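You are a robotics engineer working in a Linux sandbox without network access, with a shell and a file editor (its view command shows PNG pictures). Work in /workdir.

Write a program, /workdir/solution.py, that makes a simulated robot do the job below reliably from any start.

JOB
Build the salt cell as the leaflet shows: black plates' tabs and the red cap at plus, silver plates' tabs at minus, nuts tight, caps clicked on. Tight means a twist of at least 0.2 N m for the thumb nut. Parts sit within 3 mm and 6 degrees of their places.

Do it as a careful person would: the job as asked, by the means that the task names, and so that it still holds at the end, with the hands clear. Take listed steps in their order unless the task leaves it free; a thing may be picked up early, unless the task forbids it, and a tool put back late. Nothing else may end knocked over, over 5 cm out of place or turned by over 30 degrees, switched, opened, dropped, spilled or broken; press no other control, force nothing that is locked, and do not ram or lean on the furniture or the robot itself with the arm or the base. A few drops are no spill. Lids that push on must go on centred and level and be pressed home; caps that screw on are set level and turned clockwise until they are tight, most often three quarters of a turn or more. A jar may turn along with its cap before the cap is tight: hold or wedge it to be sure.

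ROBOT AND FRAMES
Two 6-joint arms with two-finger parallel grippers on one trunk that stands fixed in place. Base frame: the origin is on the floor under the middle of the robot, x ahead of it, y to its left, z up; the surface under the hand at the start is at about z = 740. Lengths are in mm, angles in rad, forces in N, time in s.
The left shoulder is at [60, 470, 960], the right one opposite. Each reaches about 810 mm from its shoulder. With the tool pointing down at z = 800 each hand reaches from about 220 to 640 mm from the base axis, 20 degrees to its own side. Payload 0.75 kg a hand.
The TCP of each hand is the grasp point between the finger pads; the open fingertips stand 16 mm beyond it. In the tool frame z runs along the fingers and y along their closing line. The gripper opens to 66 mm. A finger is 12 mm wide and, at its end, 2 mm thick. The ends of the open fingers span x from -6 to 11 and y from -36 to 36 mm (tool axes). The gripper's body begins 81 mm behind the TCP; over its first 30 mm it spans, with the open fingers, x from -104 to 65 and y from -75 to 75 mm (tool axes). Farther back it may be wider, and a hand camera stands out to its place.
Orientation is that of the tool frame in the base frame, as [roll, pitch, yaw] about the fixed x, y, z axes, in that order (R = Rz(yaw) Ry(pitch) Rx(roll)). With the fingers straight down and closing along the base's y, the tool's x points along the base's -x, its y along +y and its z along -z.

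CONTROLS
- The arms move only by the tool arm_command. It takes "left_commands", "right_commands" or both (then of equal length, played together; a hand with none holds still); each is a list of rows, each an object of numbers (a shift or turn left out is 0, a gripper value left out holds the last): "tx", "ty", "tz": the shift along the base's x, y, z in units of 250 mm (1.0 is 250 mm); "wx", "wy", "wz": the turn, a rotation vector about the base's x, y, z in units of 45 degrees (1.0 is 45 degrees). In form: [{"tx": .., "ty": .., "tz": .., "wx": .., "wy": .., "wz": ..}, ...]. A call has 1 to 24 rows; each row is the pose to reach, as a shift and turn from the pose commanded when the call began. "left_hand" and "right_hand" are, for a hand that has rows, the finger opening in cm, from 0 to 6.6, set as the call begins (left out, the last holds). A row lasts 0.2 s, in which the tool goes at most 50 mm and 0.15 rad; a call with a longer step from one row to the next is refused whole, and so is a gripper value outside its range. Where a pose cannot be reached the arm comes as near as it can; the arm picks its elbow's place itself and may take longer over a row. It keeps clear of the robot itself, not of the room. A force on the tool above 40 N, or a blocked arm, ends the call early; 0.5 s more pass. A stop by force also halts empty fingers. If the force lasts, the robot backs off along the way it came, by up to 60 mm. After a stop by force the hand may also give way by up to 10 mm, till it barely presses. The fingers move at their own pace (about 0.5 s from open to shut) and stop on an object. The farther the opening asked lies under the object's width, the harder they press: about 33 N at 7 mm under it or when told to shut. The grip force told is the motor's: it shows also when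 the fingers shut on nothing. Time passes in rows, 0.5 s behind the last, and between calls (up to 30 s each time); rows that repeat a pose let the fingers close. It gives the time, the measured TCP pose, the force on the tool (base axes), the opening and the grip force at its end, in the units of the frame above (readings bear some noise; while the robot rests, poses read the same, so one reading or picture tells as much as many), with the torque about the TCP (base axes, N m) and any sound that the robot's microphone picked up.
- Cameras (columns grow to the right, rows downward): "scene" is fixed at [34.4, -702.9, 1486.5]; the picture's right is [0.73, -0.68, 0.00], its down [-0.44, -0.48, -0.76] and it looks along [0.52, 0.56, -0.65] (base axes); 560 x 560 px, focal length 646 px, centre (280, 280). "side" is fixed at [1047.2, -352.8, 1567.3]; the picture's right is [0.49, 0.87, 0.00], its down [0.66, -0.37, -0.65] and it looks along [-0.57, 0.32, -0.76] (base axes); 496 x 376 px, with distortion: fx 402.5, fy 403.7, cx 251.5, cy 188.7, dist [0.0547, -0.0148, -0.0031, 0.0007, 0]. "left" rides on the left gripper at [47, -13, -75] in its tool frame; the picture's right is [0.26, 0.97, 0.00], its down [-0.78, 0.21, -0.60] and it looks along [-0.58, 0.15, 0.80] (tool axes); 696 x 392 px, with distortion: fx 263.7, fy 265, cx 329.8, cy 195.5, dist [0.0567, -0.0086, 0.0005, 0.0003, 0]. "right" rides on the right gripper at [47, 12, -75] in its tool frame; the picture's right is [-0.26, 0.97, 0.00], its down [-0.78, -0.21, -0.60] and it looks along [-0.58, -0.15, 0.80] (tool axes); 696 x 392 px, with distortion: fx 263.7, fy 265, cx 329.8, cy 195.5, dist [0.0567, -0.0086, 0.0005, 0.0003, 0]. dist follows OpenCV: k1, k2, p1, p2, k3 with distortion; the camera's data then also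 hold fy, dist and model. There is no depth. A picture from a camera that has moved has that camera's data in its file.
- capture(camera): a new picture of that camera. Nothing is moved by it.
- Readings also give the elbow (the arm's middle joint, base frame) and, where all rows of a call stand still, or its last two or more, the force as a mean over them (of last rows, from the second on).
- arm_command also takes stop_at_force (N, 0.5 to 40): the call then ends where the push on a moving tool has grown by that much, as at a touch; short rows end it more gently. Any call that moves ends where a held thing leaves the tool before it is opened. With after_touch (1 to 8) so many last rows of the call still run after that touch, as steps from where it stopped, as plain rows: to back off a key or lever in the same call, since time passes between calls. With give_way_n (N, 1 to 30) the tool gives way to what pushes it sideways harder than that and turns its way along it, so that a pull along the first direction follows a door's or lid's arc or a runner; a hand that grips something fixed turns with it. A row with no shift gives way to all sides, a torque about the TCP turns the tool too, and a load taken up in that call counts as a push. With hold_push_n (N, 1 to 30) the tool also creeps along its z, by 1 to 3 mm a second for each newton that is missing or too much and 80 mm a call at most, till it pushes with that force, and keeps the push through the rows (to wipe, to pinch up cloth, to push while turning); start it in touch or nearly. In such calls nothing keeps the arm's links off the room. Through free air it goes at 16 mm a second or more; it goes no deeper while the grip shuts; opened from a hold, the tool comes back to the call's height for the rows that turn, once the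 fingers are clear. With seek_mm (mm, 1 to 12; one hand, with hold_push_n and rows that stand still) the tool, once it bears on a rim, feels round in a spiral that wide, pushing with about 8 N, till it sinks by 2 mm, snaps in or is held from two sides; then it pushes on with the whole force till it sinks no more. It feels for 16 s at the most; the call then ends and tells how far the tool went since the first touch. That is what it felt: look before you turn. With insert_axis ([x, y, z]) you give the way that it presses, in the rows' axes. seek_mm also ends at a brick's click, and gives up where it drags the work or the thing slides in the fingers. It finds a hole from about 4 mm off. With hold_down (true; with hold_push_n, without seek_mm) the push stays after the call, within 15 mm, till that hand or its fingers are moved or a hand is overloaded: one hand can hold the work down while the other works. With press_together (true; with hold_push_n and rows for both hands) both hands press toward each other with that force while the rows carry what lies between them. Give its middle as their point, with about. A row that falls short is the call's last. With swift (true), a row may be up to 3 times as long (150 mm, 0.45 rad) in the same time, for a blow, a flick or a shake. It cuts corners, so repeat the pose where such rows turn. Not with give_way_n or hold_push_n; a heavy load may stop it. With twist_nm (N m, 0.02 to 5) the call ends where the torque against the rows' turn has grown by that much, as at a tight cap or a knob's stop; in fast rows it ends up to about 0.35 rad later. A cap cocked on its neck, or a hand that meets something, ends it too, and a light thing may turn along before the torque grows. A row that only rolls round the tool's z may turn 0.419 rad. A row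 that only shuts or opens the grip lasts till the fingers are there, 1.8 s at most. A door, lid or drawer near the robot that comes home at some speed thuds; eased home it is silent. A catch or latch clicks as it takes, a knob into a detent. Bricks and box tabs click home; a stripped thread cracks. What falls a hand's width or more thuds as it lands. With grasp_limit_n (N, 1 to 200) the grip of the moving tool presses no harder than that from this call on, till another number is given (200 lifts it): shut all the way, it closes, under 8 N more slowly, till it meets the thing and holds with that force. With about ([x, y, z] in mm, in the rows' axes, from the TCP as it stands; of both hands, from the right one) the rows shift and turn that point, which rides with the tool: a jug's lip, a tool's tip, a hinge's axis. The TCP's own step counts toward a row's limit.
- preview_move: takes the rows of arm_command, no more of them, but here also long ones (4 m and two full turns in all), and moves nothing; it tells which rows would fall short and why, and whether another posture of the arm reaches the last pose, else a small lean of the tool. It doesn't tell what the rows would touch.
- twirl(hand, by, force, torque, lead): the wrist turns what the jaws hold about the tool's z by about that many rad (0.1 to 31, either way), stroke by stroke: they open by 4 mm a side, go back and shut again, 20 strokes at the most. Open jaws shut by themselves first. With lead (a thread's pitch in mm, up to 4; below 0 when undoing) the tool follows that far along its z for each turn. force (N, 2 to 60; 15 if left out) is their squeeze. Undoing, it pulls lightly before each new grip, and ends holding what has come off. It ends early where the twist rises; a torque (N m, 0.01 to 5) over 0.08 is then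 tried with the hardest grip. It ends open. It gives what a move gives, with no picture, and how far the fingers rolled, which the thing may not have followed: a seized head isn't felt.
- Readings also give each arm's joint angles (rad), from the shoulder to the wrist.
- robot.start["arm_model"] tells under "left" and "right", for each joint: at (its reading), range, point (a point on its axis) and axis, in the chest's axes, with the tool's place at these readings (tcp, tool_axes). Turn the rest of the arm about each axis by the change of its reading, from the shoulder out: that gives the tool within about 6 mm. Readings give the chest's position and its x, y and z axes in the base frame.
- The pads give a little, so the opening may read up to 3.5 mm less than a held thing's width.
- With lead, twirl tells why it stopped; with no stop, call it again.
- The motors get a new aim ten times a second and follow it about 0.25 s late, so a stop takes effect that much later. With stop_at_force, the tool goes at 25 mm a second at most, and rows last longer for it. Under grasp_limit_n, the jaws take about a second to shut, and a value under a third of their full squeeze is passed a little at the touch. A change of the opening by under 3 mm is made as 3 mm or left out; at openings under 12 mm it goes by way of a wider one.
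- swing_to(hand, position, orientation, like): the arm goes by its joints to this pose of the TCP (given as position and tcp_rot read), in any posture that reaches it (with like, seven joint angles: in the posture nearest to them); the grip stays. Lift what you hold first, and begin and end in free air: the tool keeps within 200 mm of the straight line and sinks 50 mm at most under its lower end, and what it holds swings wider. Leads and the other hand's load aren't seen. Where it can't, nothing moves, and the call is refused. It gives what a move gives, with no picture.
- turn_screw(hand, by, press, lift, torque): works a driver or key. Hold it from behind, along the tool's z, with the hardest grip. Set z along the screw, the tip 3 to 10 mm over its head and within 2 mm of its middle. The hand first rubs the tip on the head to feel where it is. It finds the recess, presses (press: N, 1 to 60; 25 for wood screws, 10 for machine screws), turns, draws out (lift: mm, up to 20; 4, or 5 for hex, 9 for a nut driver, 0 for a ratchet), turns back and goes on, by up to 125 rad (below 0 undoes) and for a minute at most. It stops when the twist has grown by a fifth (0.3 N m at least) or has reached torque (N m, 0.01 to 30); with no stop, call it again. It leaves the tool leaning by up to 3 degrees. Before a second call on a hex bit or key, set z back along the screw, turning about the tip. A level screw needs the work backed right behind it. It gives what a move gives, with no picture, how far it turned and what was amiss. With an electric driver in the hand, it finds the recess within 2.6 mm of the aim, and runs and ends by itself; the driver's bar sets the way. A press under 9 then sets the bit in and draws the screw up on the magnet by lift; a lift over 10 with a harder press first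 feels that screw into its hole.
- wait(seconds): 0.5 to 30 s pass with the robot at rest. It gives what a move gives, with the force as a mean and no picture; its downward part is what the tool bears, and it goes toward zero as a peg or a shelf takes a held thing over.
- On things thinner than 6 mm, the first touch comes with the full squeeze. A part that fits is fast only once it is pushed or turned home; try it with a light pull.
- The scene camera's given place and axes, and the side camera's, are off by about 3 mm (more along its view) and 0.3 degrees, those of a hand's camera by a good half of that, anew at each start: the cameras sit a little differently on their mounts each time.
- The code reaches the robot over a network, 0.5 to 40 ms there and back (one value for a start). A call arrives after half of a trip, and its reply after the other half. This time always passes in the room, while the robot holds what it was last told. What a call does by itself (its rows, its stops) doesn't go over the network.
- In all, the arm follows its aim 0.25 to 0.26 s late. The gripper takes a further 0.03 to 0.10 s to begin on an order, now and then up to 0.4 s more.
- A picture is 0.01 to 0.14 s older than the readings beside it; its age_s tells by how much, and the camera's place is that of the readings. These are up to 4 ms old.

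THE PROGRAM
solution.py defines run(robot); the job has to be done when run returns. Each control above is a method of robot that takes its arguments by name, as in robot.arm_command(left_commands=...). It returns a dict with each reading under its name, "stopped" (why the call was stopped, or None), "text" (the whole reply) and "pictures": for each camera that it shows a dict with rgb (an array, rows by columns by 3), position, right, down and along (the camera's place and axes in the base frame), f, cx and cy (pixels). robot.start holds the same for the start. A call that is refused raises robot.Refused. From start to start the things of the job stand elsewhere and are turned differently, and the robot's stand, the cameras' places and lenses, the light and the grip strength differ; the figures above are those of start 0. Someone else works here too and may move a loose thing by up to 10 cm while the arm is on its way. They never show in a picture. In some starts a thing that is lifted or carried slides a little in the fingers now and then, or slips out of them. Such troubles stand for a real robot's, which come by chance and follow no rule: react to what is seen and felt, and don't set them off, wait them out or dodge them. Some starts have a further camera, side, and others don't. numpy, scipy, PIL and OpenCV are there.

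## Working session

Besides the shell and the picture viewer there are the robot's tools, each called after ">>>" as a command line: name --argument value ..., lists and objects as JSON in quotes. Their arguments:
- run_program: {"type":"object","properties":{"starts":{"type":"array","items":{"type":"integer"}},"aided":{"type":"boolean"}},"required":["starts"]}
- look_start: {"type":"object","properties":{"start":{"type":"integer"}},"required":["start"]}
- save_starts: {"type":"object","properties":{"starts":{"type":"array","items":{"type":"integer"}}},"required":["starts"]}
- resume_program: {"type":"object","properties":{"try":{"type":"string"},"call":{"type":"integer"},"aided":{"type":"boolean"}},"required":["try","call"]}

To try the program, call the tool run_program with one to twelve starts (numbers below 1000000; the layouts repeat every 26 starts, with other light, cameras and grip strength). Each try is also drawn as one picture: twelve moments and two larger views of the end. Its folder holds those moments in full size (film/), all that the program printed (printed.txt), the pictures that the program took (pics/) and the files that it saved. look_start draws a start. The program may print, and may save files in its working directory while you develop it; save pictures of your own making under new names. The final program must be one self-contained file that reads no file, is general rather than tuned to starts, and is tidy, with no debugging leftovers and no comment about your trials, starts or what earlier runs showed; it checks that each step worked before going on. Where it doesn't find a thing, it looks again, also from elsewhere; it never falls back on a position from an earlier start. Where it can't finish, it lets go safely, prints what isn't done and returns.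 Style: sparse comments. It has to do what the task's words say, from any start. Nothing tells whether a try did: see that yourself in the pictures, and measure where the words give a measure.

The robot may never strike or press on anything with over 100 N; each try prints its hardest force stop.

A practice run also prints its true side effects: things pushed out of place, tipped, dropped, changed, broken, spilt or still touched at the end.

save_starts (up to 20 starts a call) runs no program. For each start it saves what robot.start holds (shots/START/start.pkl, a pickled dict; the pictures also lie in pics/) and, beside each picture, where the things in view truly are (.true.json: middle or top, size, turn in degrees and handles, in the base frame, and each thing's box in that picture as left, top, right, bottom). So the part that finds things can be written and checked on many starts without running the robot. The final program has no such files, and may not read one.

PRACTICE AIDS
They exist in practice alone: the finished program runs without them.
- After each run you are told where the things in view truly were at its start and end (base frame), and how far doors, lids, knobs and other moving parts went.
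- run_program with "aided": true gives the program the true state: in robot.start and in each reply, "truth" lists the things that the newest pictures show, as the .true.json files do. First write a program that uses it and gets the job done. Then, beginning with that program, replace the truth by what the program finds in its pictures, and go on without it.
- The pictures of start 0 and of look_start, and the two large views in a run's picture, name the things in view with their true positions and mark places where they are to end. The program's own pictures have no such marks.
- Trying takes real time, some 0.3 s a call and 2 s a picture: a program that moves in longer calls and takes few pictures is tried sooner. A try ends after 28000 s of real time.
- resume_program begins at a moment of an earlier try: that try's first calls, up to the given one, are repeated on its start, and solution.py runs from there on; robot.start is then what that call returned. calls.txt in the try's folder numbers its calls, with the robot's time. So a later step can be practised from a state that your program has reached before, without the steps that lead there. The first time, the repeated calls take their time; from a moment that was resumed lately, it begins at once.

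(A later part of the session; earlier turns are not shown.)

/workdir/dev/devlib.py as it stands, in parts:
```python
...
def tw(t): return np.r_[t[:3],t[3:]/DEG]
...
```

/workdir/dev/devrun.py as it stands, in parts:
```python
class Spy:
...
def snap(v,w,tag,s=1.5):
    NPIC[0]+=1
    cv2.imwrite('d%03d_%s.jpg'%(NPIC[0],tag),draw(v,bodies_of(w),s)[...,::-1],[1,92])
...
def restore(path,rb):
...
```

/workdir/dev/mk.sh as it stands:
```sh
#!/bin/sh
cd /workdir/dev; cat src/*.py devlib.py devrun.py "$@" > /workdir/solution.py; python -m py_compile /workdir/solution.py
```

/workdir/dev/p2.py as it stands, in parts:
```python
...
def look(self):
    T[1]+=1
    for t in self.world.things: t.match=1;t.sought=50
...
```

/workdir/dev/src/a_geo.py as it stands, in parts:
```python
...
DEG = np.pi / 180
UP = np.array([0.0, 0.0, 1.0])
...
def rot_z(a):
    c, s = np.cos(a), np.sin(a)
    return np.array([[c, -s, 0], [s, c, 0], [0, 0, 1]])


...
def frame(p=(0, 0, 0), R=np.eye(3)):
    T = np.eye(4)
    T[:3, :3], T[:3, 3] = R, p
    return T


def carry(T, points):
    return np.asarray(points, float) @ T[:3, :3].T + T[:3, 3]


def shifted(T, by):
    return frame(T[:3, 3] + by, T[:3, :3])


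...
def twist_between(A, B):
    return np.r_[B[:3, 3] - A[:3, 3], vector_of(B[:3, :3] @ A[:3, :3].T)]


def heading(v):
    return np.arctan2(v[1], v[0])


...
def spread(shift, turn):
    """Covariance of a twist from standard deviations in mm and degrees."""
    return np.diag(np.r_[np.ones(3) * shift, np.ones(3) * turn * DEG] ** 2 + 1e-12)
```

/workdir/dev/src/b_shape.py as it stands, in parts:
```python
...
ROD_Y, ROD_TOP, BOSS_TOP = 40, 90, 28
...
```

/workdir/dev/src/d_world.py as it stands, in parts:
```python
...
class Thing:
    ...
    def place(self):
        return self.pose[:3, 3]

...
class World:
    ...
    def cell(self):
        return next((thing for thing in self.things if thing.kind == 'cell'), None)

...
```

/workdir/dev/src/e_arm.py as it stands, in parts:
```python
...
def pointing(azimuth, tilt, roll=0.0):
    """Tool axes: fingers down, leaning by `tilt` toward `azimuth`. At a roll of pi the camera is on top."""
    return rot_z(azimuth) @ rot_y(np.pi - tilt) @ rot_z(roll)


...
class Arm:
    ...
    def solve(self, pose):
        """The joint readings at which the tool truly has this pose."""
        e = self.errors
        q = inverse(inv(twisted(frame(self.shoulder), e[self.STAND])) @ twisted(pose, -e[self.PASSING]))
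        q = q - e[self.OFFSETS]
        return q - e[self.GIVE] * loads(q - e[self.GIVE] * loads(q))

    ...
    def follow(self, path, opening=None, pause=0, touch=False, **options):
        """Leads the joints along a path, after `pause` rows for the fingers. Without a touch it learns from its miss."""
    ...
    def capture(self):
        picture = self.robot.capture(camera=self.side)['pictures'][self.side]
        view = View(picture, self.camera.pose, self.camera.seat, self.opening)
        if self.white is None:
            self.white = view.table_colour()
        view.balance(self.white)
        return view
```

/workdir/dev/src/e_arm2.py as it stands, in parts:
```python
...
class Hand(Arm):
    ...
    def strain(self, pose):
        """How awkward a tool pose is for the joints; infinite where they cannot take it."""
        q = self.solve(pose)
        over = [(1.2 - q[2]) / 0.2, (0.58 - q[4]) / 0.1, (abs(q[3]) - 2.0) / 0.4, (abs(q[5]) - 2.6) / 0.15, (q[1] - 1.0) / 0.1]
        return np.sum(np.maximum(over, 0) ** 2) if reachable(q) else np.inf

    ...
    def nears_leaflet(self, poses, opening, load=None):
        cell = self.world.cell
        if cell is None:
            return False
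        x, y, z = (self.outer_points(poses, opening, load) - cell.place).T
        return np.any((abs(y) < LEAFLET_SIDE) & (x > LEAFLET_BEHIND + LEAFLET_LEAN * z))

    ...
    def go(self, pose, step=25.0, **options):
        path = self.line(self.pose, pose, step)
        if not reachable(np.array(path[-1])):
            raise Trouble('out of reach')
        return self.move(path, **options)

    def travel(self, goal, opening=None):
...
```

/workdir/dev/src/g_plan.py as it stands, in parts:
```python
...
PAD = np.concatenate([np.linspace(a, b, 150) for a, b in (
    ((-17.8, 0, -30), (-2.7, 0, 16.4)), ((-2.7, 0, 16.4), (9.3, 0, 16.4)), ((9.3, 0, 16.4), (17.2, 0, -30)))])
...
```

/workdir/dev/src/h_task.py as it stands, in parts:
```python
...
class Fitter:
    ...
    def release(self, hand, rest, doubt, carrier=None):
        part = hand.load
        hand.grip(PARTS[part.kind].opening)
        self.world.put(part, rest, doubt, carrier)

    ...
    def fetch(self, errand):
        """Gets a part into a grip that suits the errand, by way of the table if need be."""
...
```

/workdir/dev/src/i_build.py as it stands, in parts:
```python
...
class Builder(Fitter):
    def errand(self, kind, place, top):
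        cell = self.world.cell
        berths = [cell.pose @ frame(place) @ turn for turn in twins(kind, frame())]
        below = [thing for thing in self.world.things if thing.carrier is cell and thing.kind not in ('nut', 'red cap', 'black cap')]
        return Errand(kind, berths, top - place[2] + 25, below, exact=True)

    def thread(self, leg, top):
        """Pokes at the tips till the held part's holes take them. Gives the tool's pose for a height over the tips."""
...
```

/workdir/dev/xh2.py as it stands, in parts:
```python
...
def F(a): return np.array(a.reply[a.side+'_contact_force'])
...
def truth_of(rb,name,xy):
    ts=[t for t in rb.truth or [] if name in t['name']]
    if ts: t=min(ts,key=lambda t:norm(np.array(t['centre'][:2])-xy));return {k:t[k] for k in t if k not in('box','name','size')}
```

```bash
cd /workdir/dev; for f in devlib.py devrun.py xh.py xh2.py x9.py; do echo "#### $f"; cat $f; done
```

```text
#### devlib.py

import pickle, time
np.set_printoptions(precision=2,suppress=True,linewidth=170)
KIND={'anode plate':'black plate','cathode plate':'silver plate','clamp bar':'bar','spacer ring':'ring','thumb nut':'nut'}
def tpose(t):
    y=t['yaw']*DEG;c=np.array(t['centre'],float);c[2]=t['foot_top_z'][0]
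    if 'plate' in t['name']:
        R=rot_z(y+np.pi/2);return frame(c-R[:,1]*10.9,R)
    return frame(c,rot_z(y-np.pi/2))
def draw(v,bodies,s=1.5,box=None):
    im=cv2.resize((v.rgb*np.where(v.free>0,1,.7)[...,None]).astype(np.uint8),None,fx=s,fy=s,interpolation=cv2.INTER_CUBIC)
    pts,px,n,g,m,o=v.model_edges(bodies)
    if len(px):
        off,w=v.picture_edges(px,n,m,np.full(len(px),3.));ok=(w*np.exp(-.5*off**2)).max(1)>.2
        for p,k in zip(px,ok): cv2.circle(im,tuple(np.round((p+.5)*s-.5).astype(int)),1,(0,255,0) if k else (255,0,255),-1)
    if box is not None: im=im[int(box[1]*s):int(box[3]*s),int(box[0]*s):int(box[2]*s)]
    return im
def bodies_of(w): return [(t.solids,t.pose) for t in w.things]
def tw(t): return np.r_[t[:3],t[3:]/DEG]
def LOG(*a): print('   ',*a)
#### devrun.py

class Spy:
    def __init__(s,rb): s.rb=rb;s.start=rb.start;s.Refused=rb.Refused;s.log=[];s.n=0;s.truth=None
    def arm_command(s,**k):
        r=s.rb.arm_command(**k);s.n+=1;s.last=r
        if r['stopped']: print('  STOP',s.n,r['stopped'])
        for key in r:
            if 'reach' in key or 'sound' in key or 'heard' in key or 'micro' in key: print('  ',s.n,key,r[key])
        return r
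    def capture(s,camera):
        r=s.rb.capture(camera=camera);s.n+=1;s.truth=r.get('truth');return r
    def __getattr__(s,k): return getattr(s.rb,k)
NPIC=[0]
def snap(v,w,tag,s=1.5):
    NPIC[0]+=1
    cv2.imwrite('d%03d_%s.jpg'%(NPIC[0],tag),draw(v,bodies_of(w),s)[...,::-1],[1,92])
def raw(rb,cam,tag):
    NPIC[0]+=1;p=rb.capture(camera=cam)['pictures'][cam]
    cv2.imwrite('d%03d_%s.png'%(NPIC[0],tag),np.asarray(p['rgb'])[...,::-1]);return p
def keep(name,w,*more):
    A=[m for m in w.members if isinstance(m,Arm)];R=[a.robot for a in A]
    st=dict(doubt=w.doubt,members=[{k:(getattr(v,'side',getattr(v,'kind',None)) if k=='carrier' else {kk:vv for kk,vv in v.items() if kk not in('truth','pictures')} if k=='reply' else v) for k,v in m.__dict__.items() if k not in('robot','world','camera','solids')} for m in w.members],things=[w.members.index(t) for t in w.things],more=more)
    pickle.dump(st,open(name+'.pkl','wb'));print('kept',name,'at call',R[0].n)
def restore(path,rb):
    st=pickle.load(open(path,'rb'));w=World();w.doubt=st['doubt'];arms={}
    for d in st['members']:
        if 'side' in d:
            m=Hand.__new__(Hand);m.__dict__.update(d);m.robot,m.world=rb,w;arms[m.side]=m
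        else:
            m=Thing(d['kind'],d['seat']);m.slots=d['slots'];m.carrier=d['carrier']
        w.members.append(m)
    for m in w.members:
        if isinstance(m,Thing):
            m.carrier=arms.get(m.carrier) if m.carrier!='cell' else next(t for t in w.members if getattr(t,'kind','')=='cell')
            if m.kind in arms: arms[m.kind].camera=m
    w.things=[w.members[i] for i in st['things']]
    return w,arms
#### xh.py

def radial(a,p): return heading(np.asarray(p)[:2]-a.shoulder[:2])
def viewpose(a,target,dist,az,tilt,roll,off=14):
    R=pointing(radial(a,target)+az*DEG,tilt*DEG,roll*DEG);ray=R@rot_y(-off*DEG)@UP
    return frame(np.array(target)-ray*dist-R@a.camera.seat[:3,3],R)
def setup(rb,cellxy,tr):
    w=World();arms={h:Hand(rb,w,h) for h in('left','right')}
    w.add('cell',frame((*cellxy,TABLE)),spread([.5,.5,.05],[.02,.02,.1]))
    for t in tr: w.add(KIND[t['name']],tpose(t),spread([1,1,.1],[.05,.05,.7]))
    return w,arms
def calibrate(a,w,targets,rb):
    for target,dist,az,tilt,roll in targets:
        T=viewpose(a,target,dist,az,tilt,roll)
        if not a.reaches(a.solve(T)): print('unreach',a.solve(T));continue
        a.travel(T);p0=a.camera.pose;v=a.look()
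        print(a.side,v.fitted,tw(twist_between(p0,a.camera.pose)),'err',tw(twist_between(T,a.pose)))
#### xh2.py

def near(w,kind,xy): return min((t for t in w.things if t.kind==kind),key=lambda t:norm(t.place[:2]-xy))
def pinch(R,height,clear=0.3):
    up=R.T@UP;tips=np.array([[-1.7,0,16.4],[8.5,0,16.4]]);low=tips[np.argmin(tips@up)]
    return low+up*(height-clear)
def F(a): return np.array(a.reply[a.side+'_contact_force'])
def servo(a,goal,tol=.6,n=6,tag='',look=True):
    for i in range(n):
        if look: v=a.look()
        G=goal();e=twist_between(a.pose,G);print('  ',tag,i,tw(e),F(a))
        if norm(e[:2])<tol and abs(e[2])<2: break
        a.follow([a.solve(G)])
    return v if look else None
def truth_of(rb,name,xy):
    ts=[t for t in rb.truth or [] if name in t['name']]
    if ts: t=min(ts,key=lambda t:norm(np.array(t['centre'][:2])-xy));return {k:t[k] for k in t if k not in('box','name','size')}
#### x9.py
def run(robot):
    rb=Spy(robot);w,arms=restore('/workdir/runs/007_start0/cal.pkl',rb);a=arms['right'];cell=w.cell
    b=Builder.__new__(Builder);b.robot,b.world,b.hands,b.site=rb,w,[a,arms['left']],[]
    b.engage=lambda h:None
    leg=b.fetch(b.errand('nut',(0,-40,78),ROD_TOP));nut=leg.part
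    print(a.opening,leg.cost,np.arccos(-leg.seat[2,2])/DEG)
    berth=inv(cell.pose)@leg.berth
    over=lambda h:cell.pose@shifted(berth,(12+h)*UP)@inv(nut.seat)
    off=lambda:carry(inv(cell.pose),nut.place)-[0,-40,90]
    a.travel(over(22));a.look();a.go(over(10));v=a.look();snap(v,w,'over')
    for i in range(10):
        a.move([a.solve(over(h)) for h in (11,7,4,1,-2,-5,-8)],touch=True);o=off();f=F(a);v=a.look()
        print(i,o,off(),f,round(nut.match,2),vector_of(nut.pose[:3,:3]@inv(leg.berth[:3,:3]))/DEG,truth_of(rb,'nut',nut.place[:2]))
        if i%4==0: snap(v,w,'poke')
        if i>5 and norm(off()[:2])<1: break
        a.go(over(8),step=10)
    a.move([a.solve(over(h)) for h in (-12,-16)],touch=True);v=a.look();print(off(),F(a),truth_of(rb,'nut',nut.place[:2]))
    keep('nut',w)
    clear=over(15);b.release(a,nut.pose,spread(1,1),cell);a.go(clear);v=a.look();snap(v,w,'left');print(off(),truth_of(rb,'nut',nut.place[:2]))
```

```bash
cd /workdir/dev; sh mk.sh xh2.py x9.py
```

```text
(no output)
```

>>> resume_program --try "007_start0" --call 20 --aided true

```text
start 0: the program ran to its end; ended at 111 s after 41 calls; force stops 0; side effects: none; picture: runs/021_start0/film.png
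truly, at the start (base frame, mm): anode plate middle [658.0, 278.0, 755.0], turned 163.0 degrees; spacer ring middle [442.0, 304.0, 744.0], turned -94.0 degrees; spacer ring middle [468.0, -301.0, 744.0], turned 27.0 degrees; cathode plate middle [588.0, -279.0, 755.0], turned -172.0 degrees; spacer ring middle [323.0, -66.0, 744.0], turned 165.0 degrees; spacer ring middle [652.0, -59.0, 744.0], turned 40.0 degrees; anode plate middle [634.0, 201.0, 755.0], turned 163.0 degrees; spacer ring middle [562.0, 433.0, 744.0], turned 125.0 degrees; spacer ring middle [362.0, -323.0, 744.0], turned 5.0 degrees; cathode plate middle [599.0, -358.0, 755.0], turned -172.0 degrees; spacer ring middle [463.0, 146.0, 744.0], turned -97.0 degrees; spacer ring middle [359.0, -393.0, 744.0], turned 49.0 degrees; anode plate middle [611.0, 125.0, 755.0], turned 163.0 degrees; clamp bar middle [600.0, -439.0, 758.0], turned 8.0 degrees; thumb nut middle [425.0, -116.0, 747.0], turned -53.0 degrees; thumb nut middle [445.0, -197.0, 747.0], turned 143.0 degrees
truly, at the end (base frame, mm): anode plate middle [658.0, 278.0, 755.0], turned 163.0 degrees; spacer ring middle [442.0, 304.0, 744.0], turned -94.0 degrees; spacer ring middle [468.0, -301.0, 744.0], turned 27.0 degrees; cathode plate middle [588.0, -279.0, 755.0], turned -172.0 degrees; spacer ring middle [323.0, -66.0, 744.0], turned 165.0 degrees; spacer ring middle [652.0, -59.0, 744.0], turned 40.0 degrees; anode plate middle [634.0, 201.0, 755.0], turned 163.0 degrees; spacer ring middle [562.0, 433.0, 744.0], turned 125.0 degrees; spacer ring middle [362.0, -323.0, 744.0], turned 5.0 degrees; cathode plate middle [599.0, -358.0, 755.0], turned -172.0 degrees; spacer ring middle [463.0, 146.0, 744.0], turned -97.0 degrees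; spacer ring middle [359.0, -393.0, 744.0], turned 49.0 degrees; anode plate middle [611.0, 125.0, 755.0], turned 163.0 degrees; clamp bar middle [600.0, -439.0, 758.0], turned 8.0 degrees; thumb nut middle [425.0, -116.0, 747.0], turned -53.0 degrees; thumb nut middle [551.0, -140.0, 831.0], turned 138.0 degrees
24.8 0.27512140856927875 35.00000000000001
0 [ 2.2   0.24 -1.46] [ 1.87  0.1  -1.33] [-3.4 -0.8 10.9] 0.98 [ 0.1  -0.79 -0.05] {'centre': [552.0, -140.0, 837.0], 'yaw': 138.0, 'tilt': 1, 'foot_top_z': [829.0, 845.0]}
1 [ 0.4  -0.43 -7.6 ] [ 0.82 -0.23 -7.45] [-5.3 -3.8  7.2] 0.98 [-0.12  0.01 -0.02] {'centre': [551.0, -141.0, 831.0], 'yaw': 138.0, 'tilt': 0, 'foot_top_z': [823.0, 838.0]}
2 [4.45 0.59 0.61] [4.21 0.82 0.54] [ 1.8  3.8 11. ] 0.96 [ 0.14 -1.24  0.12] {'centre': [554.0, -140.0, 839.0], 'yaw': 138.0, 'tilt': 3, 'foot_top_z': [830.0, 847.0]}
3 [ 4.09 -0.05  0.52] [3.92 0.04 0.5 ] [ 2.   6.2 12. ] 0.96 [ 0.17 -1.33 -0.1 ] {'centre': [554.0, -141.0, 839.0], 'yaw': 138.0, 'tilt': 3, 'foot_top_z': [830.0, 847.0]}
4 [ 1.28  1.55 -0.72] [ 1.01  1.71 -0.53] [ 0.1  2.4 11.1] 0.96 [ 0.05 -1.12  0.2 ] {'centre': [551.0, -139.0, 838.0], 'yaw': 139.0, 'tilt': 3, 'foot_top_z': [829.0, 846.0]}
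5 [ 2.39  0.26 -0.17] [ 2.4   0.35 -0.06] [ 2.6  5.8 12.9] 0.96 [ 0.13 -0.86  0.1 ] {'centre': [553.0, -140.0, 838.0], 'yaw': 138.0, 'tilt': 2, 'foot_top_z': [830.0, 846.0]}
6 [ 2.8   0.88 -0.39] [ 2.79  0.87 -0.27] [ 3.1  7.1 12.1] 0.96 [ 0.02 -0.9   0.27] {'centre': [553.0, -140.0, 838.0], 'yaw': 139.0, 'tilt': 1, 'foot_top_z': [830.0, 846.0]}
7 [ 2.09 -0.14 -1.22] [ 2.   -0.03 -1.01] [-5.5 -3.3 10.3] 0.96 [ 0.04 -0.68 -0.02] {'centre': [552.0, -141.0, 837.0], 'yaw': 138.0, 'tilt': 1, 'foot_top_z': [829.0, 845.0]}
8 [ 0.06  0.53 -7.24] [ 0.36  0.69 -7.23] [-6.7 -5.2  7. ] 0.96 [-0.16 -0.3   0.21] {'centre': [551.0, -140.0, 831.0], 'yaw': 138.0, 'tilt': 0, 'foot_top_z': [823.0, 838.0]}
[ 1.22  0.72 -7.07] [-7.6 -3.9 12.9] {'centre': [551.0, -140.0, 831.0], 'yaw': 138.0, 'tilt': 0, 'foot_top_z': [823.0, 839.0]}
kept nut at call 38
[ 0.51  0.61 -7.07] {'centre': [551.0, -140.0, 831.0], 'yaw': 138.0, 'tilt': 0, 'foot_top_z': [823.0, 838.0]}
```

```bash
cd /workdir/dev; cat > x10.py <<'EOF'
def pinch_pose(spot,az,tilt,bite=5.5):
    R=pointing(az,tilt,np.pi)
    middle=PAD[np.nonzero(np.diff(PAD@R[2]<(PAD@R[2]).min()+bite))[0]].mean(0)
    return frame(spot-R@middle,R)
def sweep(a,spot,spare):
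    best=[]
    for tilt in (0,20,30,40,48,55):
        poses=[pinch_pose(spot,heading(spot-a.shoulder)+k*DEG,tilt*DEG) for k in range(80,-81,-8)]
        room=a.room(poses,42,spare=spare);arc=[]
        for pose,gap in zip(poses,room):
            arc=arc+[pose] if gap>2 and a.strain(pose)<6 and not a.nears_leaflet([pose],42) else []
            if len(arc)>len(best): best=arc;bt=tilt
    print('arc',len(best),bt)
    return best
def run(robot):
    rb=Spy(robot);w,arms=restore('/workdir/runs/007_start0/cal.pkl',rb);a=arms['right'];cell=w.cell
    b=Builder.__new__(Builder);b.robot,b.world,b.hands,b.site=rb,w,[a,arms['left']],[]
    b.engage=lambda h:None
    leg=b.fetch(b.errand('nut',(0,40,78),ROD_TOP));nut=leg.part
    over=b.thread(leg,ROD_TOP)
    clear=over(15);b.release(a,nut.pose,spread(1,1),cell);a.go(clear)
    spot=carry(cell.pose,(0,40,90))
    arc=sweep(a,spot,[nut])
    a.travel(shifted(arc[0],25*UP));a.look();a.go(arc[0],step=9)
    for i in range(12):
        path=[a.solve(p) for p in arc]
        a.follow(path[1:],0,pause=3,touch=True)
        print(i,a.opening,a.reply['right_finger_force'],(a.q-a.aim)*1000,F(a),a.reply['right_ft_torque'],a.reply['t'])
        if i%3==0:
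            v=a.look();print(truth_of(rb,'nut',nut.place[:2]),nut.seat[:3,3],nut.match)
            if i==0: snap(v,w,'end')
        a.follow(path[-2::-1],40,pause=3)
        if i%3==0:
            v=a.look();print(truth_of(rb,'nut',nut.place[:2]),nut.seat[:3,3],nut.match)
            if i==0: snap(v,w,'begin')
    v=a.look();print(truth_of(rb,'nut',nut.place[:2]),nut.seat[:3,3],nut.match)
EOF
sh mk.sh xh2.py x10.py
```

```text
(no output)
```

>>> resume_program --try "007_start0" --call 20 --aided true

```text
start 0: the program ran to its end; ended at 190 s after 53 calls; force stops 0; side effects: none; picture: runs/022_start0/film.png
truly, at the start (base frame, mm): anode plate middle [658.0, 278.0, 755.0], turned 163.0 degrees; spacer ring middle [442.0, 304.0, 744.0], turned -94.0 degrees; spacer ring middle [468.0, -301.0, 744.0], turned 27.0 degrees; cathode plate middle [588.0, -279.0, 755.0], turned -172.0 degrees; spacer ring middle [323.0, -66.0, 744.0], turned 165.0 degrees; spacer ring middle [652.0, -59.0, 744.0], turned 40.0 degrees; anode plate middle [634.0, 201.0, 755.0], turned 163.0 degrees; spacer ring middle [562.0, 433.0, 744.0], turned 125.0 degrees; spacer ring middle [362.0, -323.0, 744.0], turned 5.0 degrees; cathode plate middle [599.0, -358.0, 755.0], turned -172.0 degrees; spacer ring middle [463.0, 146.0, 744.0], turned -97.0 degrees; spacer ring middle [359.0, -393.0, 744.0], turned 49.0 degrees; anode plate middle [611.0, 125.0, 755.0], turned 163.0 degrees; clamp bar middle [600.0, -439.0, 758.0], turned 8.0 degrees; thumb nut middle [425.0, -116.0, 747.0], turned -53.0 degrees; thumb nut middle [445.0, -197.0, 747.0], turned 143.0 degrees
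truly, at the end (base frame, mm): anode plate middle [658.0, 278.0, 755.0], turned 163.0 degrees; spacer ring middle [442.0, 304.0, 744.0], turned -94.0 degrees; spacer ring middle [468.0, -301.0, 744.0], turned 27.0 degrees; cathode plate middle [588.0, -279.0, 755.0], turned -172.0 degrees; spacer ring middle [323.0, -66.0, 744.0], turned 165.0 degrees; spacer ring middle [652.0, -59.0, 744.0], turned 40.0 degrees; anode plate middle [634.0, 201.0, 755.0], turned 163.0 degrees; spacer ring middle [562.0, 433.0, 744.0], turned 125.0 degrees; spacer ring middle [362.0, -323.0, 744.0], turned 5.0 degrees; cathode plate middle [599.0, -358.0, 755.0], turned -172.0 degrees; spacer ring middle [463.0, 146.0, 744.0], turned -97.0 degrees; spacer ring middle [359.0, -393.0, 744.0], turned 49.0 degrees; anode plate middle [611.0, 125.0, 755.0], turned 163.0 degrees; clamp bar middle [600.0, -439.0, 758.0], turned 8.0 degrees; thumb nut middle [425.0, -116.0, 747.0], turned -53.0 degrees; thumb nut middle [551.0, -59.0, 829.0], turned -45.0 degrees
    poke 0 [ 1.26  0.4  -7.58] [ 0.36 -0.02 -7.87] [0. 0.] 0.96
arc 7 40
0 24.1 33.1 [-3.3  54.85 -4.78  5.01 14.3  -7.86] [22.4 15.1 -9.2] [-0.08, 0.36, 0.04] 103.5
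{'centre': [551.0, -60.0, 831.0], 'yaw': 128.0, 'tilt': 0, 'foot_top_z': [823.0, 838.0]} [-0.05 39.92 82.28] 0.9594642758103206
{'centre': [550.0, -61.0, 831.0], 'yaw': 128.0, 'tilt': 0, 'foot_top_z': [823.0, 838.0]} [-0.04 39.68 82.58] 0.8487743055980523
1 24.5 32.3 [ -4.28  55.91  -8.03  10.98  14.68 -11.82] [20.3 13.9 -7. ] [-0.11, 0.47, 0.07] 111.4
2 24.5 33.2 [ -3.65  57.82 -12.39  -1.52  23.8   10.74] [17.5 12.5 -6.9] [0.0, 0.56, 0.07] 118.9
3 24.8 33.1 [-2.4  54.72  2.35 10.88  6.37 -6.66] [21.3 15.5 -9.7] [-0.09, 0.46, 0.11] 126.4
{'centre': [551.0, -59.0, 830.0], 'yaw': -14.0, 'tilt': 0, 'foot_top_z': [823.0, 838.0]} [ 0.01 39.71 82.55] 0.9795918367346939
{'centre': [551.0, -59.0, 830.0], 'yaw': -14.0, 'tilt': 0, 'foot_top_z': [823.0, 838.0]} [ 0.04 39.6  82.63] 0.8714454632722731
4 24.8 32.7 [-4.   52.72  0.58 10.28  8.07 -9.72] [18.2 13.7 -6.2] [-0.19, 0.44, 0.1] 134.3
5 24.8 32.7 [ -1.17  53.76  -7.44 -10.68  13.17  12.52] [18.2 12.5 -7. ] [-0.13, 0.5, 0.08] 141.8
6 24.8 32.8 [-1.89 55.37 -5.06  3.06 10.02 -0.66] [21.3 15.2 -8.5] [-0.06, 0.48, 0.08] 149.2
{'centre': [551.0, -59.0, 830.0], 'yaw': -160.0, 'tilt': 0, 'foot_top_z': [822.0, 838.0]} [ 0.01 39.63 82.54] 0.9984129801823508
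{'centre': [551.0, -59.0, 830.0], 'yaw': -160.0, 'tilt': 0, 'foot_top_z': [822.0, 837.0]} [-0.01 39.51 82.56] 0.8856291894143248
7 24.5 33.2 [-3.48 53.67 -3.33  0.89 12.29  2.57] [18.1 10.7 -7.1] [-0.12, 0.46, 0.09] 156.7
8 24.1 33.3 [  0.37  55.55 -10.77 -21.89  16.4   20.46] [20.3 13.4 -7.5] [-0.08, 0.41, 0.12] 164.2
9 23.0 32.8 [-2.63 52.63 -6.28 -0.15 11.83 -1.01] [17.8 11.9 -7.6] [-0.12, 0.41, 0.09] 171.5
{'centre': [552.0, -59.0, 830.0], 'yaw': 51.0, 'tilt': 0, 'foot_top_z': [822.0, 837.0]} [-0.02 39.44 82.56] 0.9803560296936799
{'centre': [551.0, -59.0, 830.0], 'yaw': 51.0, 'tilt': 0, 'foot_top_z': [822.0, 837.0]} [-0.04 39.38 82.53] 0.8483576236065151
10 23.0 33.1 [-1.43 52.16 -3.83 -5.46 11.19 10.79] [13.6  9.6 -5.7] [0.09, 0.46, 0.07] 179.1
11 23.4 32.0 [-2.68 53.24 -0.59  3.06  3.82 -1.39] [19.3 12.8 -6.8] [-0.09, 0.44, 0.06] 186.6
{'centre': [551.0, -59.0, 829.0], 'yaw': -45.0, 'tilt': 0, 'foot_top_z': [822.0, 837.0]} [-0.06 39.36 82.5 ] 0.8681279767353571
```

```bash
cd /workdir/dev; cat > x11.py <<'EOF'
def pinch_pose(spot,az,tilt,bite=5.5):
    R=pointing(az,tilt,np.pi)
    middle=PAD[np.nonzero(np.diff(PAD@R[2]<(PAD@R[2]).min()+bite))[0]].mean(0)
    return frame(spot-R@middle,R)
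def run(robot):
    rb=Spy(robot);w,arms=restore('/workdir/runs/007_start0/cal.pkl',rb);a=arms['right'];cell=w.cell
    b=Builder.__new__(Builder);b.robot,b.world,b.hands,b.site=rb,w,[a,arms['left']],[]
    b.engage=lambda h:None
    leg=b.fetch(b.errand('nut',(0,40,78),ROD_TOP));nut=leg.part
    over=b.thread(leg,ROD_TOP)
    clear=over(15);b.release(a,nut.pose,spread(1,1),cell);a.go(clear)
    spot=carry(cell.pose,(0,40,90));az=heading(spot-a.shoulder)
    P=pinch_pose(spot,az,36*DEG,7);fw,left=rot_z(az)[:,0],rot_z(az)[:,1]
    a.travel(shifted(P,25*UP));a.look();a.go(P,step=9);v=a.look()
    y=lambda:(a.capture(),truth_of(rb,'nut',nut.place[:2]))[1]
    print(y(),a.reply['t'])
    for side,run_,dwell,cycles in ((15,8,2,1),(25,8,2,1),(25,10,1,1),(35,10,1,1),(25,10,2,2),(25,13,2,1),(25,10,1,4)):
        path=[]
        for k in range(cycles):
            for s in (1,-1):   # s=1: the tool bears to the left, so its right pad touches the nut's right flank, which must go backward
                path+=[a.solve(shifted(P,s*side*left+s*run_*fw))]*dwell+[a.solve(shifted(P,s*side*left-s*run_*fw))]*dwell
        a.follow(path+[a.solve(P)],32,touch=True)
        print(side,run_,dwell,cycles,y(),a.reply['t'],tw(twist_between(P,a.pose)))
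    v=a.look();snap(v,w,'end')
EOF
sh mk.sh xh2.py x11.py
```

```text
(no output)
```

>>> resume_program --try "007_start0" --call 20 --aided true

```text
start 0: the program crashed; ended at 81 s after 14 calls; force stops 0; side effects: none; picture: runs/023_start0/film.png
truly, at the start (base frame, mm): anode plate middle [658.0, 278.0, 755.0], turned 163.0 degrees; spacer ring middle [442.0, 304.0, 744.0], turned -94.0 degrees; spacer ring middle [468.0, -301.0, 744.0], turned 27.0 degrees; cathode plate middle [588.0, -279.0, 755.0], turned -172.0 degrees; spacer ring middle [323.0, -66.0, 744.0], turned 165.0 degrees; spacer ring middle [652.0, -59.0, 744.0], turned 40.0 degrees; anode plate middle [634.0, 201.0, 755.0], turned 163.0 degrees; spacer ring middle [562.0, 433.0, 744.0], turned 125.0 degrees; spacer ring middle [362.0, -323.0, 744.0], turned 5.0 degrees; cathode plate middle [599.0, -358.0, 755.0], turned -172.0 degrees; spacer ring middle [463.0, 146.0, 744.0], turned -97.0 degrees; spacer ring middle [359.0, -393.0, 744.0], turned 49.0 degrees; anode plate middle [611.0, 125.0, 755.0], turned 163.0 degrees; clamp bar middle [600.0, -439.0, 758.0], turned 8.0 degrees; thumb nut middle [425.0, -116.0, 747.0], turned -53.0 degrees; thumb nut middle [445.0, -197.0, 747.0], turned 143.0 degrees
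truly, at the end (base frame, mm): anode plate middle [658.0, 278.0, 755.0], turned 163.0 degrees; spacer ring middle [442.0, 304.0, 744.0], turned -94.0 degrees; spacer ring middle [468.0, -301.0, 744.0], turned 27.0 degrees; cathode plate middle [588.0, -279.0, 755.0], turned -172.0 degrees; spacer ring middle [323.0, -66.0, 744.0], turned 165.0 degrees; spacer ring middle [652.0, -59.0, 744.0], turned 40.0 degrees; anode plate middle [634.0, 201.0, 755.0], turned 163.0 degrees; spacer ring middle [562.0, 433.0, 744.0], turned 125.0 degrees; spacer ring middle [362.0, -323.0, 744.0], turned 5.0 degrees; cathode plate middle [599.0, -358.0, 755.0], turned -172.0 degrees; spacer ring middle [463.0, 146.0, 744.0], turned -97.0 degrees; spacer ring middle [359.0, -393.0, 744.0], turned 49.0 degrees; anode plate middle [611.0, 125.0, 755.0], turned 163.0 degrees; clamp bar middle [600.0, -439.0, 758.0], turned 8.0 degrees; thumb nut middle [425.0, -116.0, 747.0], turned -53.0 degrees; thumb nut middle [551.0, -60.0, 831.0], turned 174.0 degrees
    poke 0 [ 0.94 -0.22 -7.5 ] [ 0.38 -0.45 -7.58] [0. 0.] 0.96
Traceback (most recent call last):
  File "solution.py", line 1451, in run
    a.travel(shifted(P,25*UP));a.look();a.go(P,step=9);v=a.look()
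    ~~~~~~~~^^^^^^^^^^^^^^^^^^
  File "solution.py", line 912, in travel
    raise Trouble('no clear way')
<run_path>.Trouble: no clear way
```

```bash
cd /workdir/dev; sed -i 's/36\*DEG,7/41*DEG,7/; s/a.travel(shifted(P,25\*UP));a.look()/print(a.solve(P),a.solve(shifted(P,25*UP)),a.strain(P));a.go(shifted(P,22*UP));a.look()/' x11.py; sh mk.sh xh2.py x11.py
```

```text
(no output)
```

>>> resume_program --try "007_start0" --call 20 --aided true

```text
start 0: the program crashed; ended at 89 s after 20 calls; force stops 0; side effects: none; picture: runs/024_start0/film.png
truly, at the start (base frame, mm): anode plate middle [658.0, 278.0, 755.0], turned 163.0 degrees; spacer ring middle [442.0, 304.0, 744.0], turned -94.0 degrees; spacer ring middle [468.0, -301.0, 744.0], turned 27.0 degrees; cathode plate middle [588.0, -279.0, 755.0], turned -172.0 degrees; spacer ring middle [323.0, -66.0, 744.0], turned 165.0 degrees; spacer ring middle [652.0, -59.0, 744.0], turned 40.0 degrees; anode plate middle [634.0, 201.0, 755.0], turned 163.0 degrees; spacer ring middle [562.0, 433.0, 744.0], turned 125.0 degrees; spacer ring middle [362.0, -323.0, 744.0], turned 5.0 degrees; cathode plate middle [599.0, -358.0, 755.0], turned -172.0 degrees; spacer ring middle [463.0, 146.0, 744.0], turned -97.0 degrees; spacer ring middle [359.0, -393.0, 744.0], turned 49.0 degrees; anode plate middle [611.0, 125.0, 755.0], turned 163.0 degrees; clamp bar middle [600.0, -439.0, 758.0], turned 8.0 degrees; thumb nut middle [425.0, -116.0, 747.0], turned -53.0 degrees; thumb nut middle [445.0, -197.0, 747.0], turned 143.0 degrees
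truly, at the end (base frame, mm): anode plate middle [658.0, 278.0, 755.0], turned 163.0 degrees; spacer ring middle [442.0, 304.0, 744.0], turned -94.0 degrees; spacer ring middle [468.0, -301.0, 744.0], turned 27.0 degrees; cathode plate middle [588.0, -279.0, 755.0], turned -172.0 degrees; spacer ring middle [323.0, -66.0, 744.0], turned 165.0 degrees; spacer ring middle [652.0, -59.0, 744.0], turned 40.0 degrees; anode plate middle [634.0, 201.0, 755.0], turned 163.0 degrees; spacer ring middle [562.0, 433.0, 744.0], turned 125.0 degrees; spacer ring middle [362.0, -323.0, 744.0], turned 5.0 degrees; cathode plate middle [599.0, -358.0, 755.0], turned -172.0 degrees; spacer ring middle [463.0, 146.0, 744.0], turned -97.0 degrees; spacer ring middle [359.0, -393.0, 744.0], turned 49.0 degrees; anode plate middle [611.0, 125.0, 755.0], turned 163.0 degrees; clamp bar middle [600.0, -439.0, 758.0], turned 8.0 degrees; thumb nut middle [425.0, -116.0, 747.0], turned -53.0 degrees; thumb nut middle [551.0, -59.0, 831.0], turned 151.0 degrees
    poke 0 [ 2.52  1.   -1.61] [ 1.44  0.48 -1.68] [0. 0.] 0.96
    poke 1 [ 1.66  0.41 -1.68] [ 1.61  0.05 -1.6 ] [-0.58 -0.19] 0.96
    poke 2 [ 0.44  0.17 -7.37] [ 0.3  -0.18 -7.65] [-1.22 -0.21] 0.96
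[ 0.7   0.75  1.35 -0.03  0.36 -3.22] [ 0.7   0.71  1.33 -0.03  0.42 -3.23] inf
Traceback (most recent call last):
  File "solution.py", line 1451, in run
    print(a.solve(P),a.solve(shifted(P,25*UP)),a.strain(P));a.go(shifted(P,22*UP));a.look();a.go(P,step=9);v=a.look()
                                                            ~~~~^^^^^^^^^^^^^^^^^^
  File "solution.py", line 905, in go
    raise Trouble('out of reach')
<run_path>.Trouble: out of reach
```

```bash
cd /workdir/dev; sed -i 's/az=heading(spot-a.shoulder)/az=heading(spot-a.shoulder)+np.sign(a.q[5])*0+heading(a.pose[:3,2])-heading(spot-a.shoulder)/; s/41\*DEG,7/np.arccos(-a.pose[2,2]),7/' x11.py; sh mk.sh xh2.py x11.py
```

```text
(no output)
```

>>> resume_program --try "007_start0" --call 20 --aided true

```text
start 0: the program ran to its end; ended at 112 s after 38 calls; force stops 0; side effects: none; picture: runs/025_start0/film.png
truly, at the start (base frame, mm): anode plate middle [658.0, 278.0, 755.0], turned 163.0 degrees; spacer ring middle [442.0, 304.0, 744.0], turned -94.0 degrees; spacer ring middle [468.0, -301.0, 744.0], turned 27.0 degrees; cathode plate middle [588.0, -279.0, 755.0], turned -172.0 degrees; spacer ring middle [323.0, -66.0, 744.0], turned 165.0 degrees; spacer ring middle [652.0, -59.0, 744.0], turned 40.0 degrees; anode plate middle [634.0, 201.0, 755.0], turned 163.0 degrees; spacer ring middle [562.0, 433.0, 744.0], turned 125.0 degrees; spacer ring middle [362.0, -323.0, 744.0], turned 5.0 degrees; cathode plate middle [599.0, -358.0, 755.0], turned -172.0 degrees; spacer ring middle [463.0, 146.0, 744.0], turned -97.0 degrees; spacer ring middle [359.0, -393.0, 744.0], turned 49.0 degrees; anode plate middle [611.0, 125.0, 755.0], turned 163.0 degrees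; clamp bar middle [600.0, -439.0, 758.0], turned 8.0 degrees; thumb nut middle [425.0, -116.0, 747.0], turned -53.0 degrees; thumb nut middle [445.0, -197.0, 747.0], turned 143.0 degrees
truly, at the end (base frame, mm): anode plate middle [658.0, 278.0, 755.0], turned 163.0 degrees; spacer ring middle [442.0, 304.0, 744.0], turned -94.0 degrees; spacer ring middle [468.0, -301.0, 744.0], turned 27.0 degrees; cathode plate middle [588.0, -279.0, 755.0], turned -172.0 degrees; spacer ring middle [323.0, -66.0, 744.0], turned 165.0 degrees; spacer ring middle [652.0, -59.0, 744.0], turned 40.0 degrees; anode plate middle [634.0, 201.0, 755.0], turned 163.0 degrees; spacer ring middle [562.0, 433.0, 744.0], turned 125.0 degrees; spacer ring middle [362.0, -323.0, 744.0], turned 5.0 degrees; cathode plate middle [599.0, -358.0, 755.0], turned -172.0 degrees; spacer ring middle [463.0, 146.0, 744.0], turned -97.0 degrees; spacer ring middle [359.0, -393.0, 744.0], turned 49.0 degrees; anode plate middle [611.0, 125.0, 755.0], turned 163.0 degrees; clamp bar middle [600.0, -439.0, 758.0], turned 8.0 degrees; thumb nut middle [425.0, -116.0, 747.0], turned -53.0 degrees; thumb nut middle [551.0, -61.0, 831.0], turned 152.0 degrees
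    poke 0 [ 2.1   1.01 -1.24] [ 1.27  0.66 -1.26] [0. 0.] 0.98
    poke 1 [ 0.87 -0.92 -7.47] [ 0.46 -0.66 -7.24] [-0.51 -0.26] 0.94
[ 0.78  0.82  1.16 -0.46  0.69 -2.48] [ 0.78  0.79  1.14 -0.43  0.74 -2.52] 0.04736477308268013
{'centre': [551.0, -60.0, 831.0], 'yaw': 174.0, 'tilt': 0, 'foot_top_z': [823.0, 838.0]} 87.3
15 8 2 1 {'centre': [551.0, -61.0, 831.0], 'yaw': 153.0, 'tilt': 0, 'foot_top_z': [823.0, 838.0]} 90.2 [-0.49 -1.86  6.07  0.01 -0.03 -0.16]
25 8 2 1 {'centre': [551.0, -61.0, 831.0], 'yaw': 151.0, 'tilt': 0, 'foot_top_z': [823.0, 838.0]} 93.2 [ 1.14 -1.63 -2.75 -0.24  0.38  0.13]
25 10 1 1 {'centre': [551.0, -61.0, 831.0], 'yaw': 151.0, 'tilt': 0, 'foot_top_z': [823.0, 838.0]} 95.5 [-0.56 -2.21 -2.82 -0.1   0.13  0.11]
35 10 1 1 {'centre': [548.0, -73.0, 836.0], 'yaw': 151.0, 'tilt': 3, 'foot_top_z': [828.0, 844.0]} 97.7 [ 2.24 -6.28 -0.84 -0.38 -0.07 -0.27]
25 10 2 2 {'centre': [551.0, -61.0, 831.0], 'yaw': 152.0, 'tilt': 0, 'foot_top_z': [823.0, 838.0]} 102.7 [ 0.02  0.55 -2.79 -0.39  0.28 -0.11]
25 13 2 1 {'centre': [550.0, -61.0, 831.0], 'yaw': -149.0, 'tilt': 0, 'foot_top_z': [823.0, 838.0]} 105.7 [ 0.31 -0.62  1.59 -0.16  0.22  0.17]
25 10 1 4 {'centre': [551.0, -61.0, 831.0], 'yaw': 152.0, 'tilt': 0, 'foot_top_z': [823.0, 838.0]} 112.0 [ 0.76 -0.2   0.72 -0.2   0.3   0.21]
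```

```bash
cd /workdir/runs/025_start0; ls pics | grep png; cd /workdir/dev; cat tl.py; python - <<'EOF'
import glob,cv2,numpy as np
f=sorted(glob.glob('/workdir/runs/025_start0/pics/*right.png'))[-7:-3]
im=[cv2.imread(x) for x in f]
cv2.imwrite('/workdir/v/a.png',np.vstack([np.hstack(im[:2]),np.hstack(im[2:])]))
EOF
```

```text
031_right.png
035_right.png
041_right.png
044_right.png
046_right.png
050_right.png
054_right.png
057_right.png
058_right.png
060_right.png
063_right.png
065_right.png
067_right.png
070_right.png
072_right.png
076_right.png
077_right.png
import sys,glob,cv2,numpy as np
from u import save,tile
# usage: tl.py glob ncols scale [x0 y0 x1 y1 as fractions]
F=sum([sorted(glob.glob(g)) for g in sys.argv[1].split(',')],[]);n=int(sys.argv[2]);s=float(sys.argv[3]);b=[float(x) for x in sys.argv[4:8]] or [0,0,1,1]
ims=[]
for f in F:
    im=cv2.imread(f)[...,::-1];h,w=im.shape[:2];im=im[int(b[1]*h):int(b[3]*h),int(b[0]*w):int(b[2]*w)]
    im=cv2.resize(im,None,fx=s,fy=s,interpolation=cv2.INTER_CUBIC if s>1 else cv2.INTER_AREA).copy();cv2.putText(im,f.split('/')[-1][1:-4],(3,im.shape[0]-5),0,.5,(255,80,0),2);ims.append(im)
print(len(ims));save('a',tile(ims,n))
```

View /workdir/v/a.png

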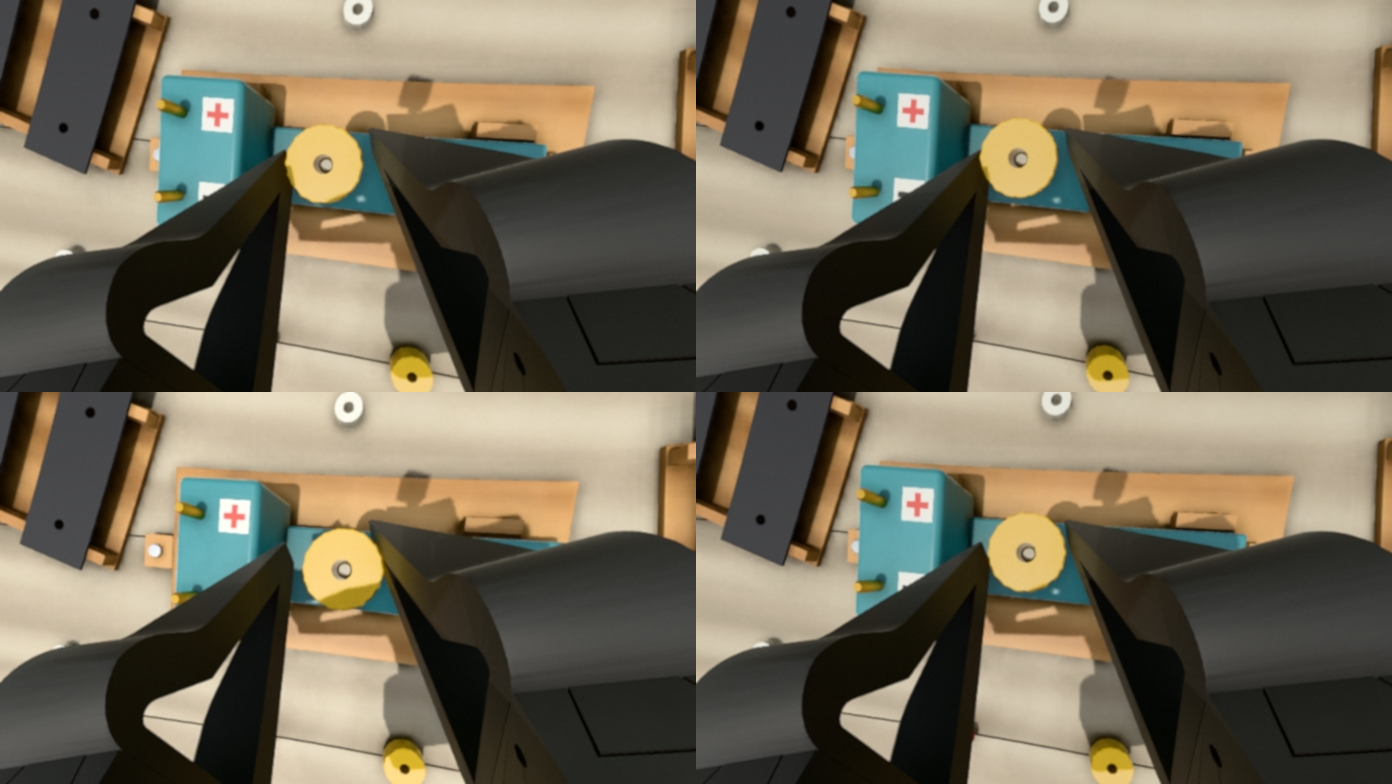

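```bash
cd /workdir/dev; cat hp.py eng.py u.py; cat p1.py p2.py pall.sh; ls /workdir/runs; ls /workdir/runs/018_start0/pics 2>/dev/null | head -5
```

```text
from eng import *
G,scenes,V=pickle.load(open('ba1.pkl','rb'))
P=[]
for st in (7,19,0):
    P+=[l['pic'] for l in pickle.load(open(f'/workdir/runs/006_start{st}/log.pkl','rb')) if l['tag']=='cal']
    if st==7: P+=[l['pic'] for l in pickle.load(open('/workdir/runs/005_start7/log.pkl','rb')) if l['tag']=='cell' and l['kind']=='cap' and l['h'] in('left','right')]
WB={}
def hv(i):
    d=V[i];k=d['st'],d['h']
    if k not in WB:
        c=[View(P[j],e['pose']@e['mount'],e['mount'],66).table_colour() for j,e in list(enumerate(V))[::6] if (e['st'],e['h'])==k];WB[k]=np.median([x for x in c if x is not None],0)
    v=View(P[i],d['pose']@d['mount'],d['mount'],66);v.balance(WB[k]);return v
import os,glob
for f in sorted(glob.glob('/workdir/dev/src/*.py')): exec(compile(open(f).read(),f,'exec'))
import pickle,json
from PIL import Image
np.set_printoptions(precision=2,suppress=True,linewidth=170)
def toolof(r,h): return frame(r[h+'_position'],Rotation.from_euler('xyz',r[h+'_tcp_rot']).as_matrix())
exec(open('/workdir/dev/devlib.py').read())
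from u import save,tile,start,truth
import numpy as np,cv2,pickle,json,glob
from PIL import Image
from scipy.spatial.transform import Rotation as Rot
np.set_printoptions(precision=2,suppress=True,linewidth=170)
def K(p): return np.array([[p['f'],0,p['cx']],[0,p.get('fy',p['f']),p['cy']],[0,0,1.]])
def D(p): return np.array(p.get('dist',np.zeros(5)),float)
def CR(p): return Rot.from_matrix(np.array([p['right'],p['down'],p['along']]).T).as_matrix()
def proj(p,X,R=None,c=None):
    R=CR(p) if R is None else R; c=np.array(p['position']) if c is None else c
    Y=(np.atleast_2d(X)-c)@R
    return cv2.projectPoints(Y.astype(float),np.zeros(3),np.zeros(3),K(p),D(p))[0][:,0]
def back(p,uv,z,R=None,c=None):
    R=CR(p) if R is None else R; c=np.array(p['position']) if c is None else c
    n=cv2.undistortPoints(np.array(uv,float).reshape(-1,1,2),K(p),D(p))[:,0]
    d=np.c_[n,np.ones(len(n))]@R.T
    return c+d*((z-c[2])/d[:,2])[:,None]
def start(i): return pickle.load(open(f'/workdir/shots/{i}/start.pkl','rb'))
def truth(i):
    th={}
    for f in glob.glob(f'/workdir/shots/{i}/pics/*.true.json'):
        for t in json.load(open(f))['things']: th[(t['name'],tuple(t['centre']))]=t
    return list(th.values())
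def save(name,im,s=1):
    if s!=1: im=cv2.resize(im,None,fx=s,fy=s,interpolation=cv2.INTER_CUBIC)
    Image.fromarray(im).save(f'/workdir/v/{name}.png')
def tile(ims,n):
    h=max(i.shape[0] for i in ims); w=max(i.shape[1] for i in ims)
    ims=[np.pad(i,((0,h-i.shape[0]),(0,w-i.shape[1]),(0,0))) for i in ims]
    while len(ims)%n: ims.append(np.zeros_like(ims[0]))
    return np.vstack([np.hstack(ims[j:j+n]) for j in range(0,len(ims),n)])
from eng import *
import sys,time
det=pickle.load(open('det.pkl','rb'))
def cellxy(i):
    return pickle.load(open('cells.pkl','rb'))[i]
class RB: pass
def mk(i):
    rb=RB();rb.start=start(i);w=World();H=[Hand(rb,w,h) for h in('right','left')]
    w.add('cell',frame((*cellxy(i),TABLE)),spread(1,1))
    tr=truth(i)
    for t in tr: w.add(KIND[t['name']],tpose(t),spread(1,1))
    for k in('black plate','silver plate'):
        ps=sorted(w.loose(k),key=lambda t:t.place[1]);mid=ps[1] if k[0]=='b' else ps[0]
        w.add('rack',frame((*mid.place[:2],TABLE),mid.pose[:3,:3]),spread(1,1))
    return w,H
exec(open('p1.py').read())
import eng;eng.LOG=lambda *a:None
T=[0,0]
def follow(self,path,opening=None,pause=0,touch=False,**o):
    n=0;q=self.q
    for t in path:
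        st=twist_between(forward(q)[0],forward(t)[0]);n+=int(max(norm(st[:3])/47,norm(st[3:])/.14))+1;q=t
        if not np.all((JOINT_LOW-.035<t)&(t<JOINT_HIGH+.035)): print('   LIMIT',t)
    T[0]+=.2*(n+pause+2)+.5
    self.q=q;self.pose=self.tool(q)
    if opening is not None:
        self.reply=dict(self.reply);self.reply[self.side+'_gripper_width']=opening or WID[0]
Arm.follow=follow
def look(self):
    T[1]+=1
    for t in self.world.things: t.match=1;t.sought=50
Hand.look=look
WID=[0];pk=Fitter.pick
def pick(self,leg):
    WID[0]=PARTS[leg.part.kind].width
    P=leg.part.pose@leg.turn@inv(leg.seat);Q=leg.berth@inv(leg.seat)
    if V or leg.cost>9: print('   %s %s %s->%s cost %.1f tilt %.0f %s'%(leg.hand.side,leg.part.kind,leg.part.place[:2].round(),leg.berth[:2,3].round(),leg.cost,np.arccos(-P[2,2])/DEG,'top' if P[2,0]>.01 else 'under'),leg.hand.solve(P)[2:],leg.hand.solve(Q)[2:],'t %.0f'%T[0])
    N[0]+=1;pk(self,leg)
Fitter.pick=pick
V=len(sys.argv)==2
for i in map(int,sys.argv[1:]):
    b=Builder.__new__(Builder);b.world,b.hands=mk(i);T[:]=0,0;b.site=[];N=[0];t0=time.time();rng=np.random.default_rng(i)
    for k in('red cap','black cap'):
        d=det[(i,k)][0];x,y=d[3:5]
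        if not(240<x<500 and abs(y)<250) or min(norm(t.place[:2]-(x,y)) for t in b.world.things)<35:
            while True:
                x,y=rng.uniform(280,460),rng.uniform(-150,150)
                if min(norm(t.place[:2]-(x,y)) for t in b.world.things)>45: break
        b.world.add(k,resting(k,x,y,rng.uniform(0,6.28),TABLE),spread(1,1))
    for r in b.world.loose('ring'):
        d=r.place-b.world.cell.place
        if d[0]>0 and -100<d[1]<140: r.seat=frame((330+r.place[0]-640,-560+d[1]/3,740))
    for kind,place in stack()+[('red cap',(POST_X,POST_Y,HEAD_TOP)),('black cap',(-POST_X,POST_Y,HEAD_TOP))]:
        try: b.lay(kind,place)
        except Trouble as e:
            print('  ',i,'FAIL',kind,e.args[0],*[t.place[:2].round() for t in b.world.loose(kind)])
            for h in b.hands:
                if h.load: b.world.put(h.load,b.world.cell.pose@frame(place),spread(1,1),b.world.cell)
    print(i,'robot s %.0f looks %d picks %d cpu %.0f'%(*T,N[0],time.time()-t0),flush=True)
export OMP_NUM_THREADS=1 OPENBLAS_NUM_THREADS=1
python p2.py 0 1 2 3 4 5 6 7 8 9 10 11 12 > o0.txt 2>&1 &  python p2.py 13 14 15 16 17 18 19 20 21 22 23 24 25 > o22.txt 2>&1; wait; cat o0.txt o22.txt | cut -c1-150
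002_start1
004_start0
005_start7
006_start0
006_start19
006_start7
007_start0
008_start0
009_start0
010_start0
011_start0
012_start0
013_start0
014_start0
015_start0
016_start0
017_start0
018_start0
019_start0
020_start0
021_start0
022_start0
023_start0
024_start0
025_start0
000_left.json
000_left.png
000_right.json
000_right.png
000_scene.json
```

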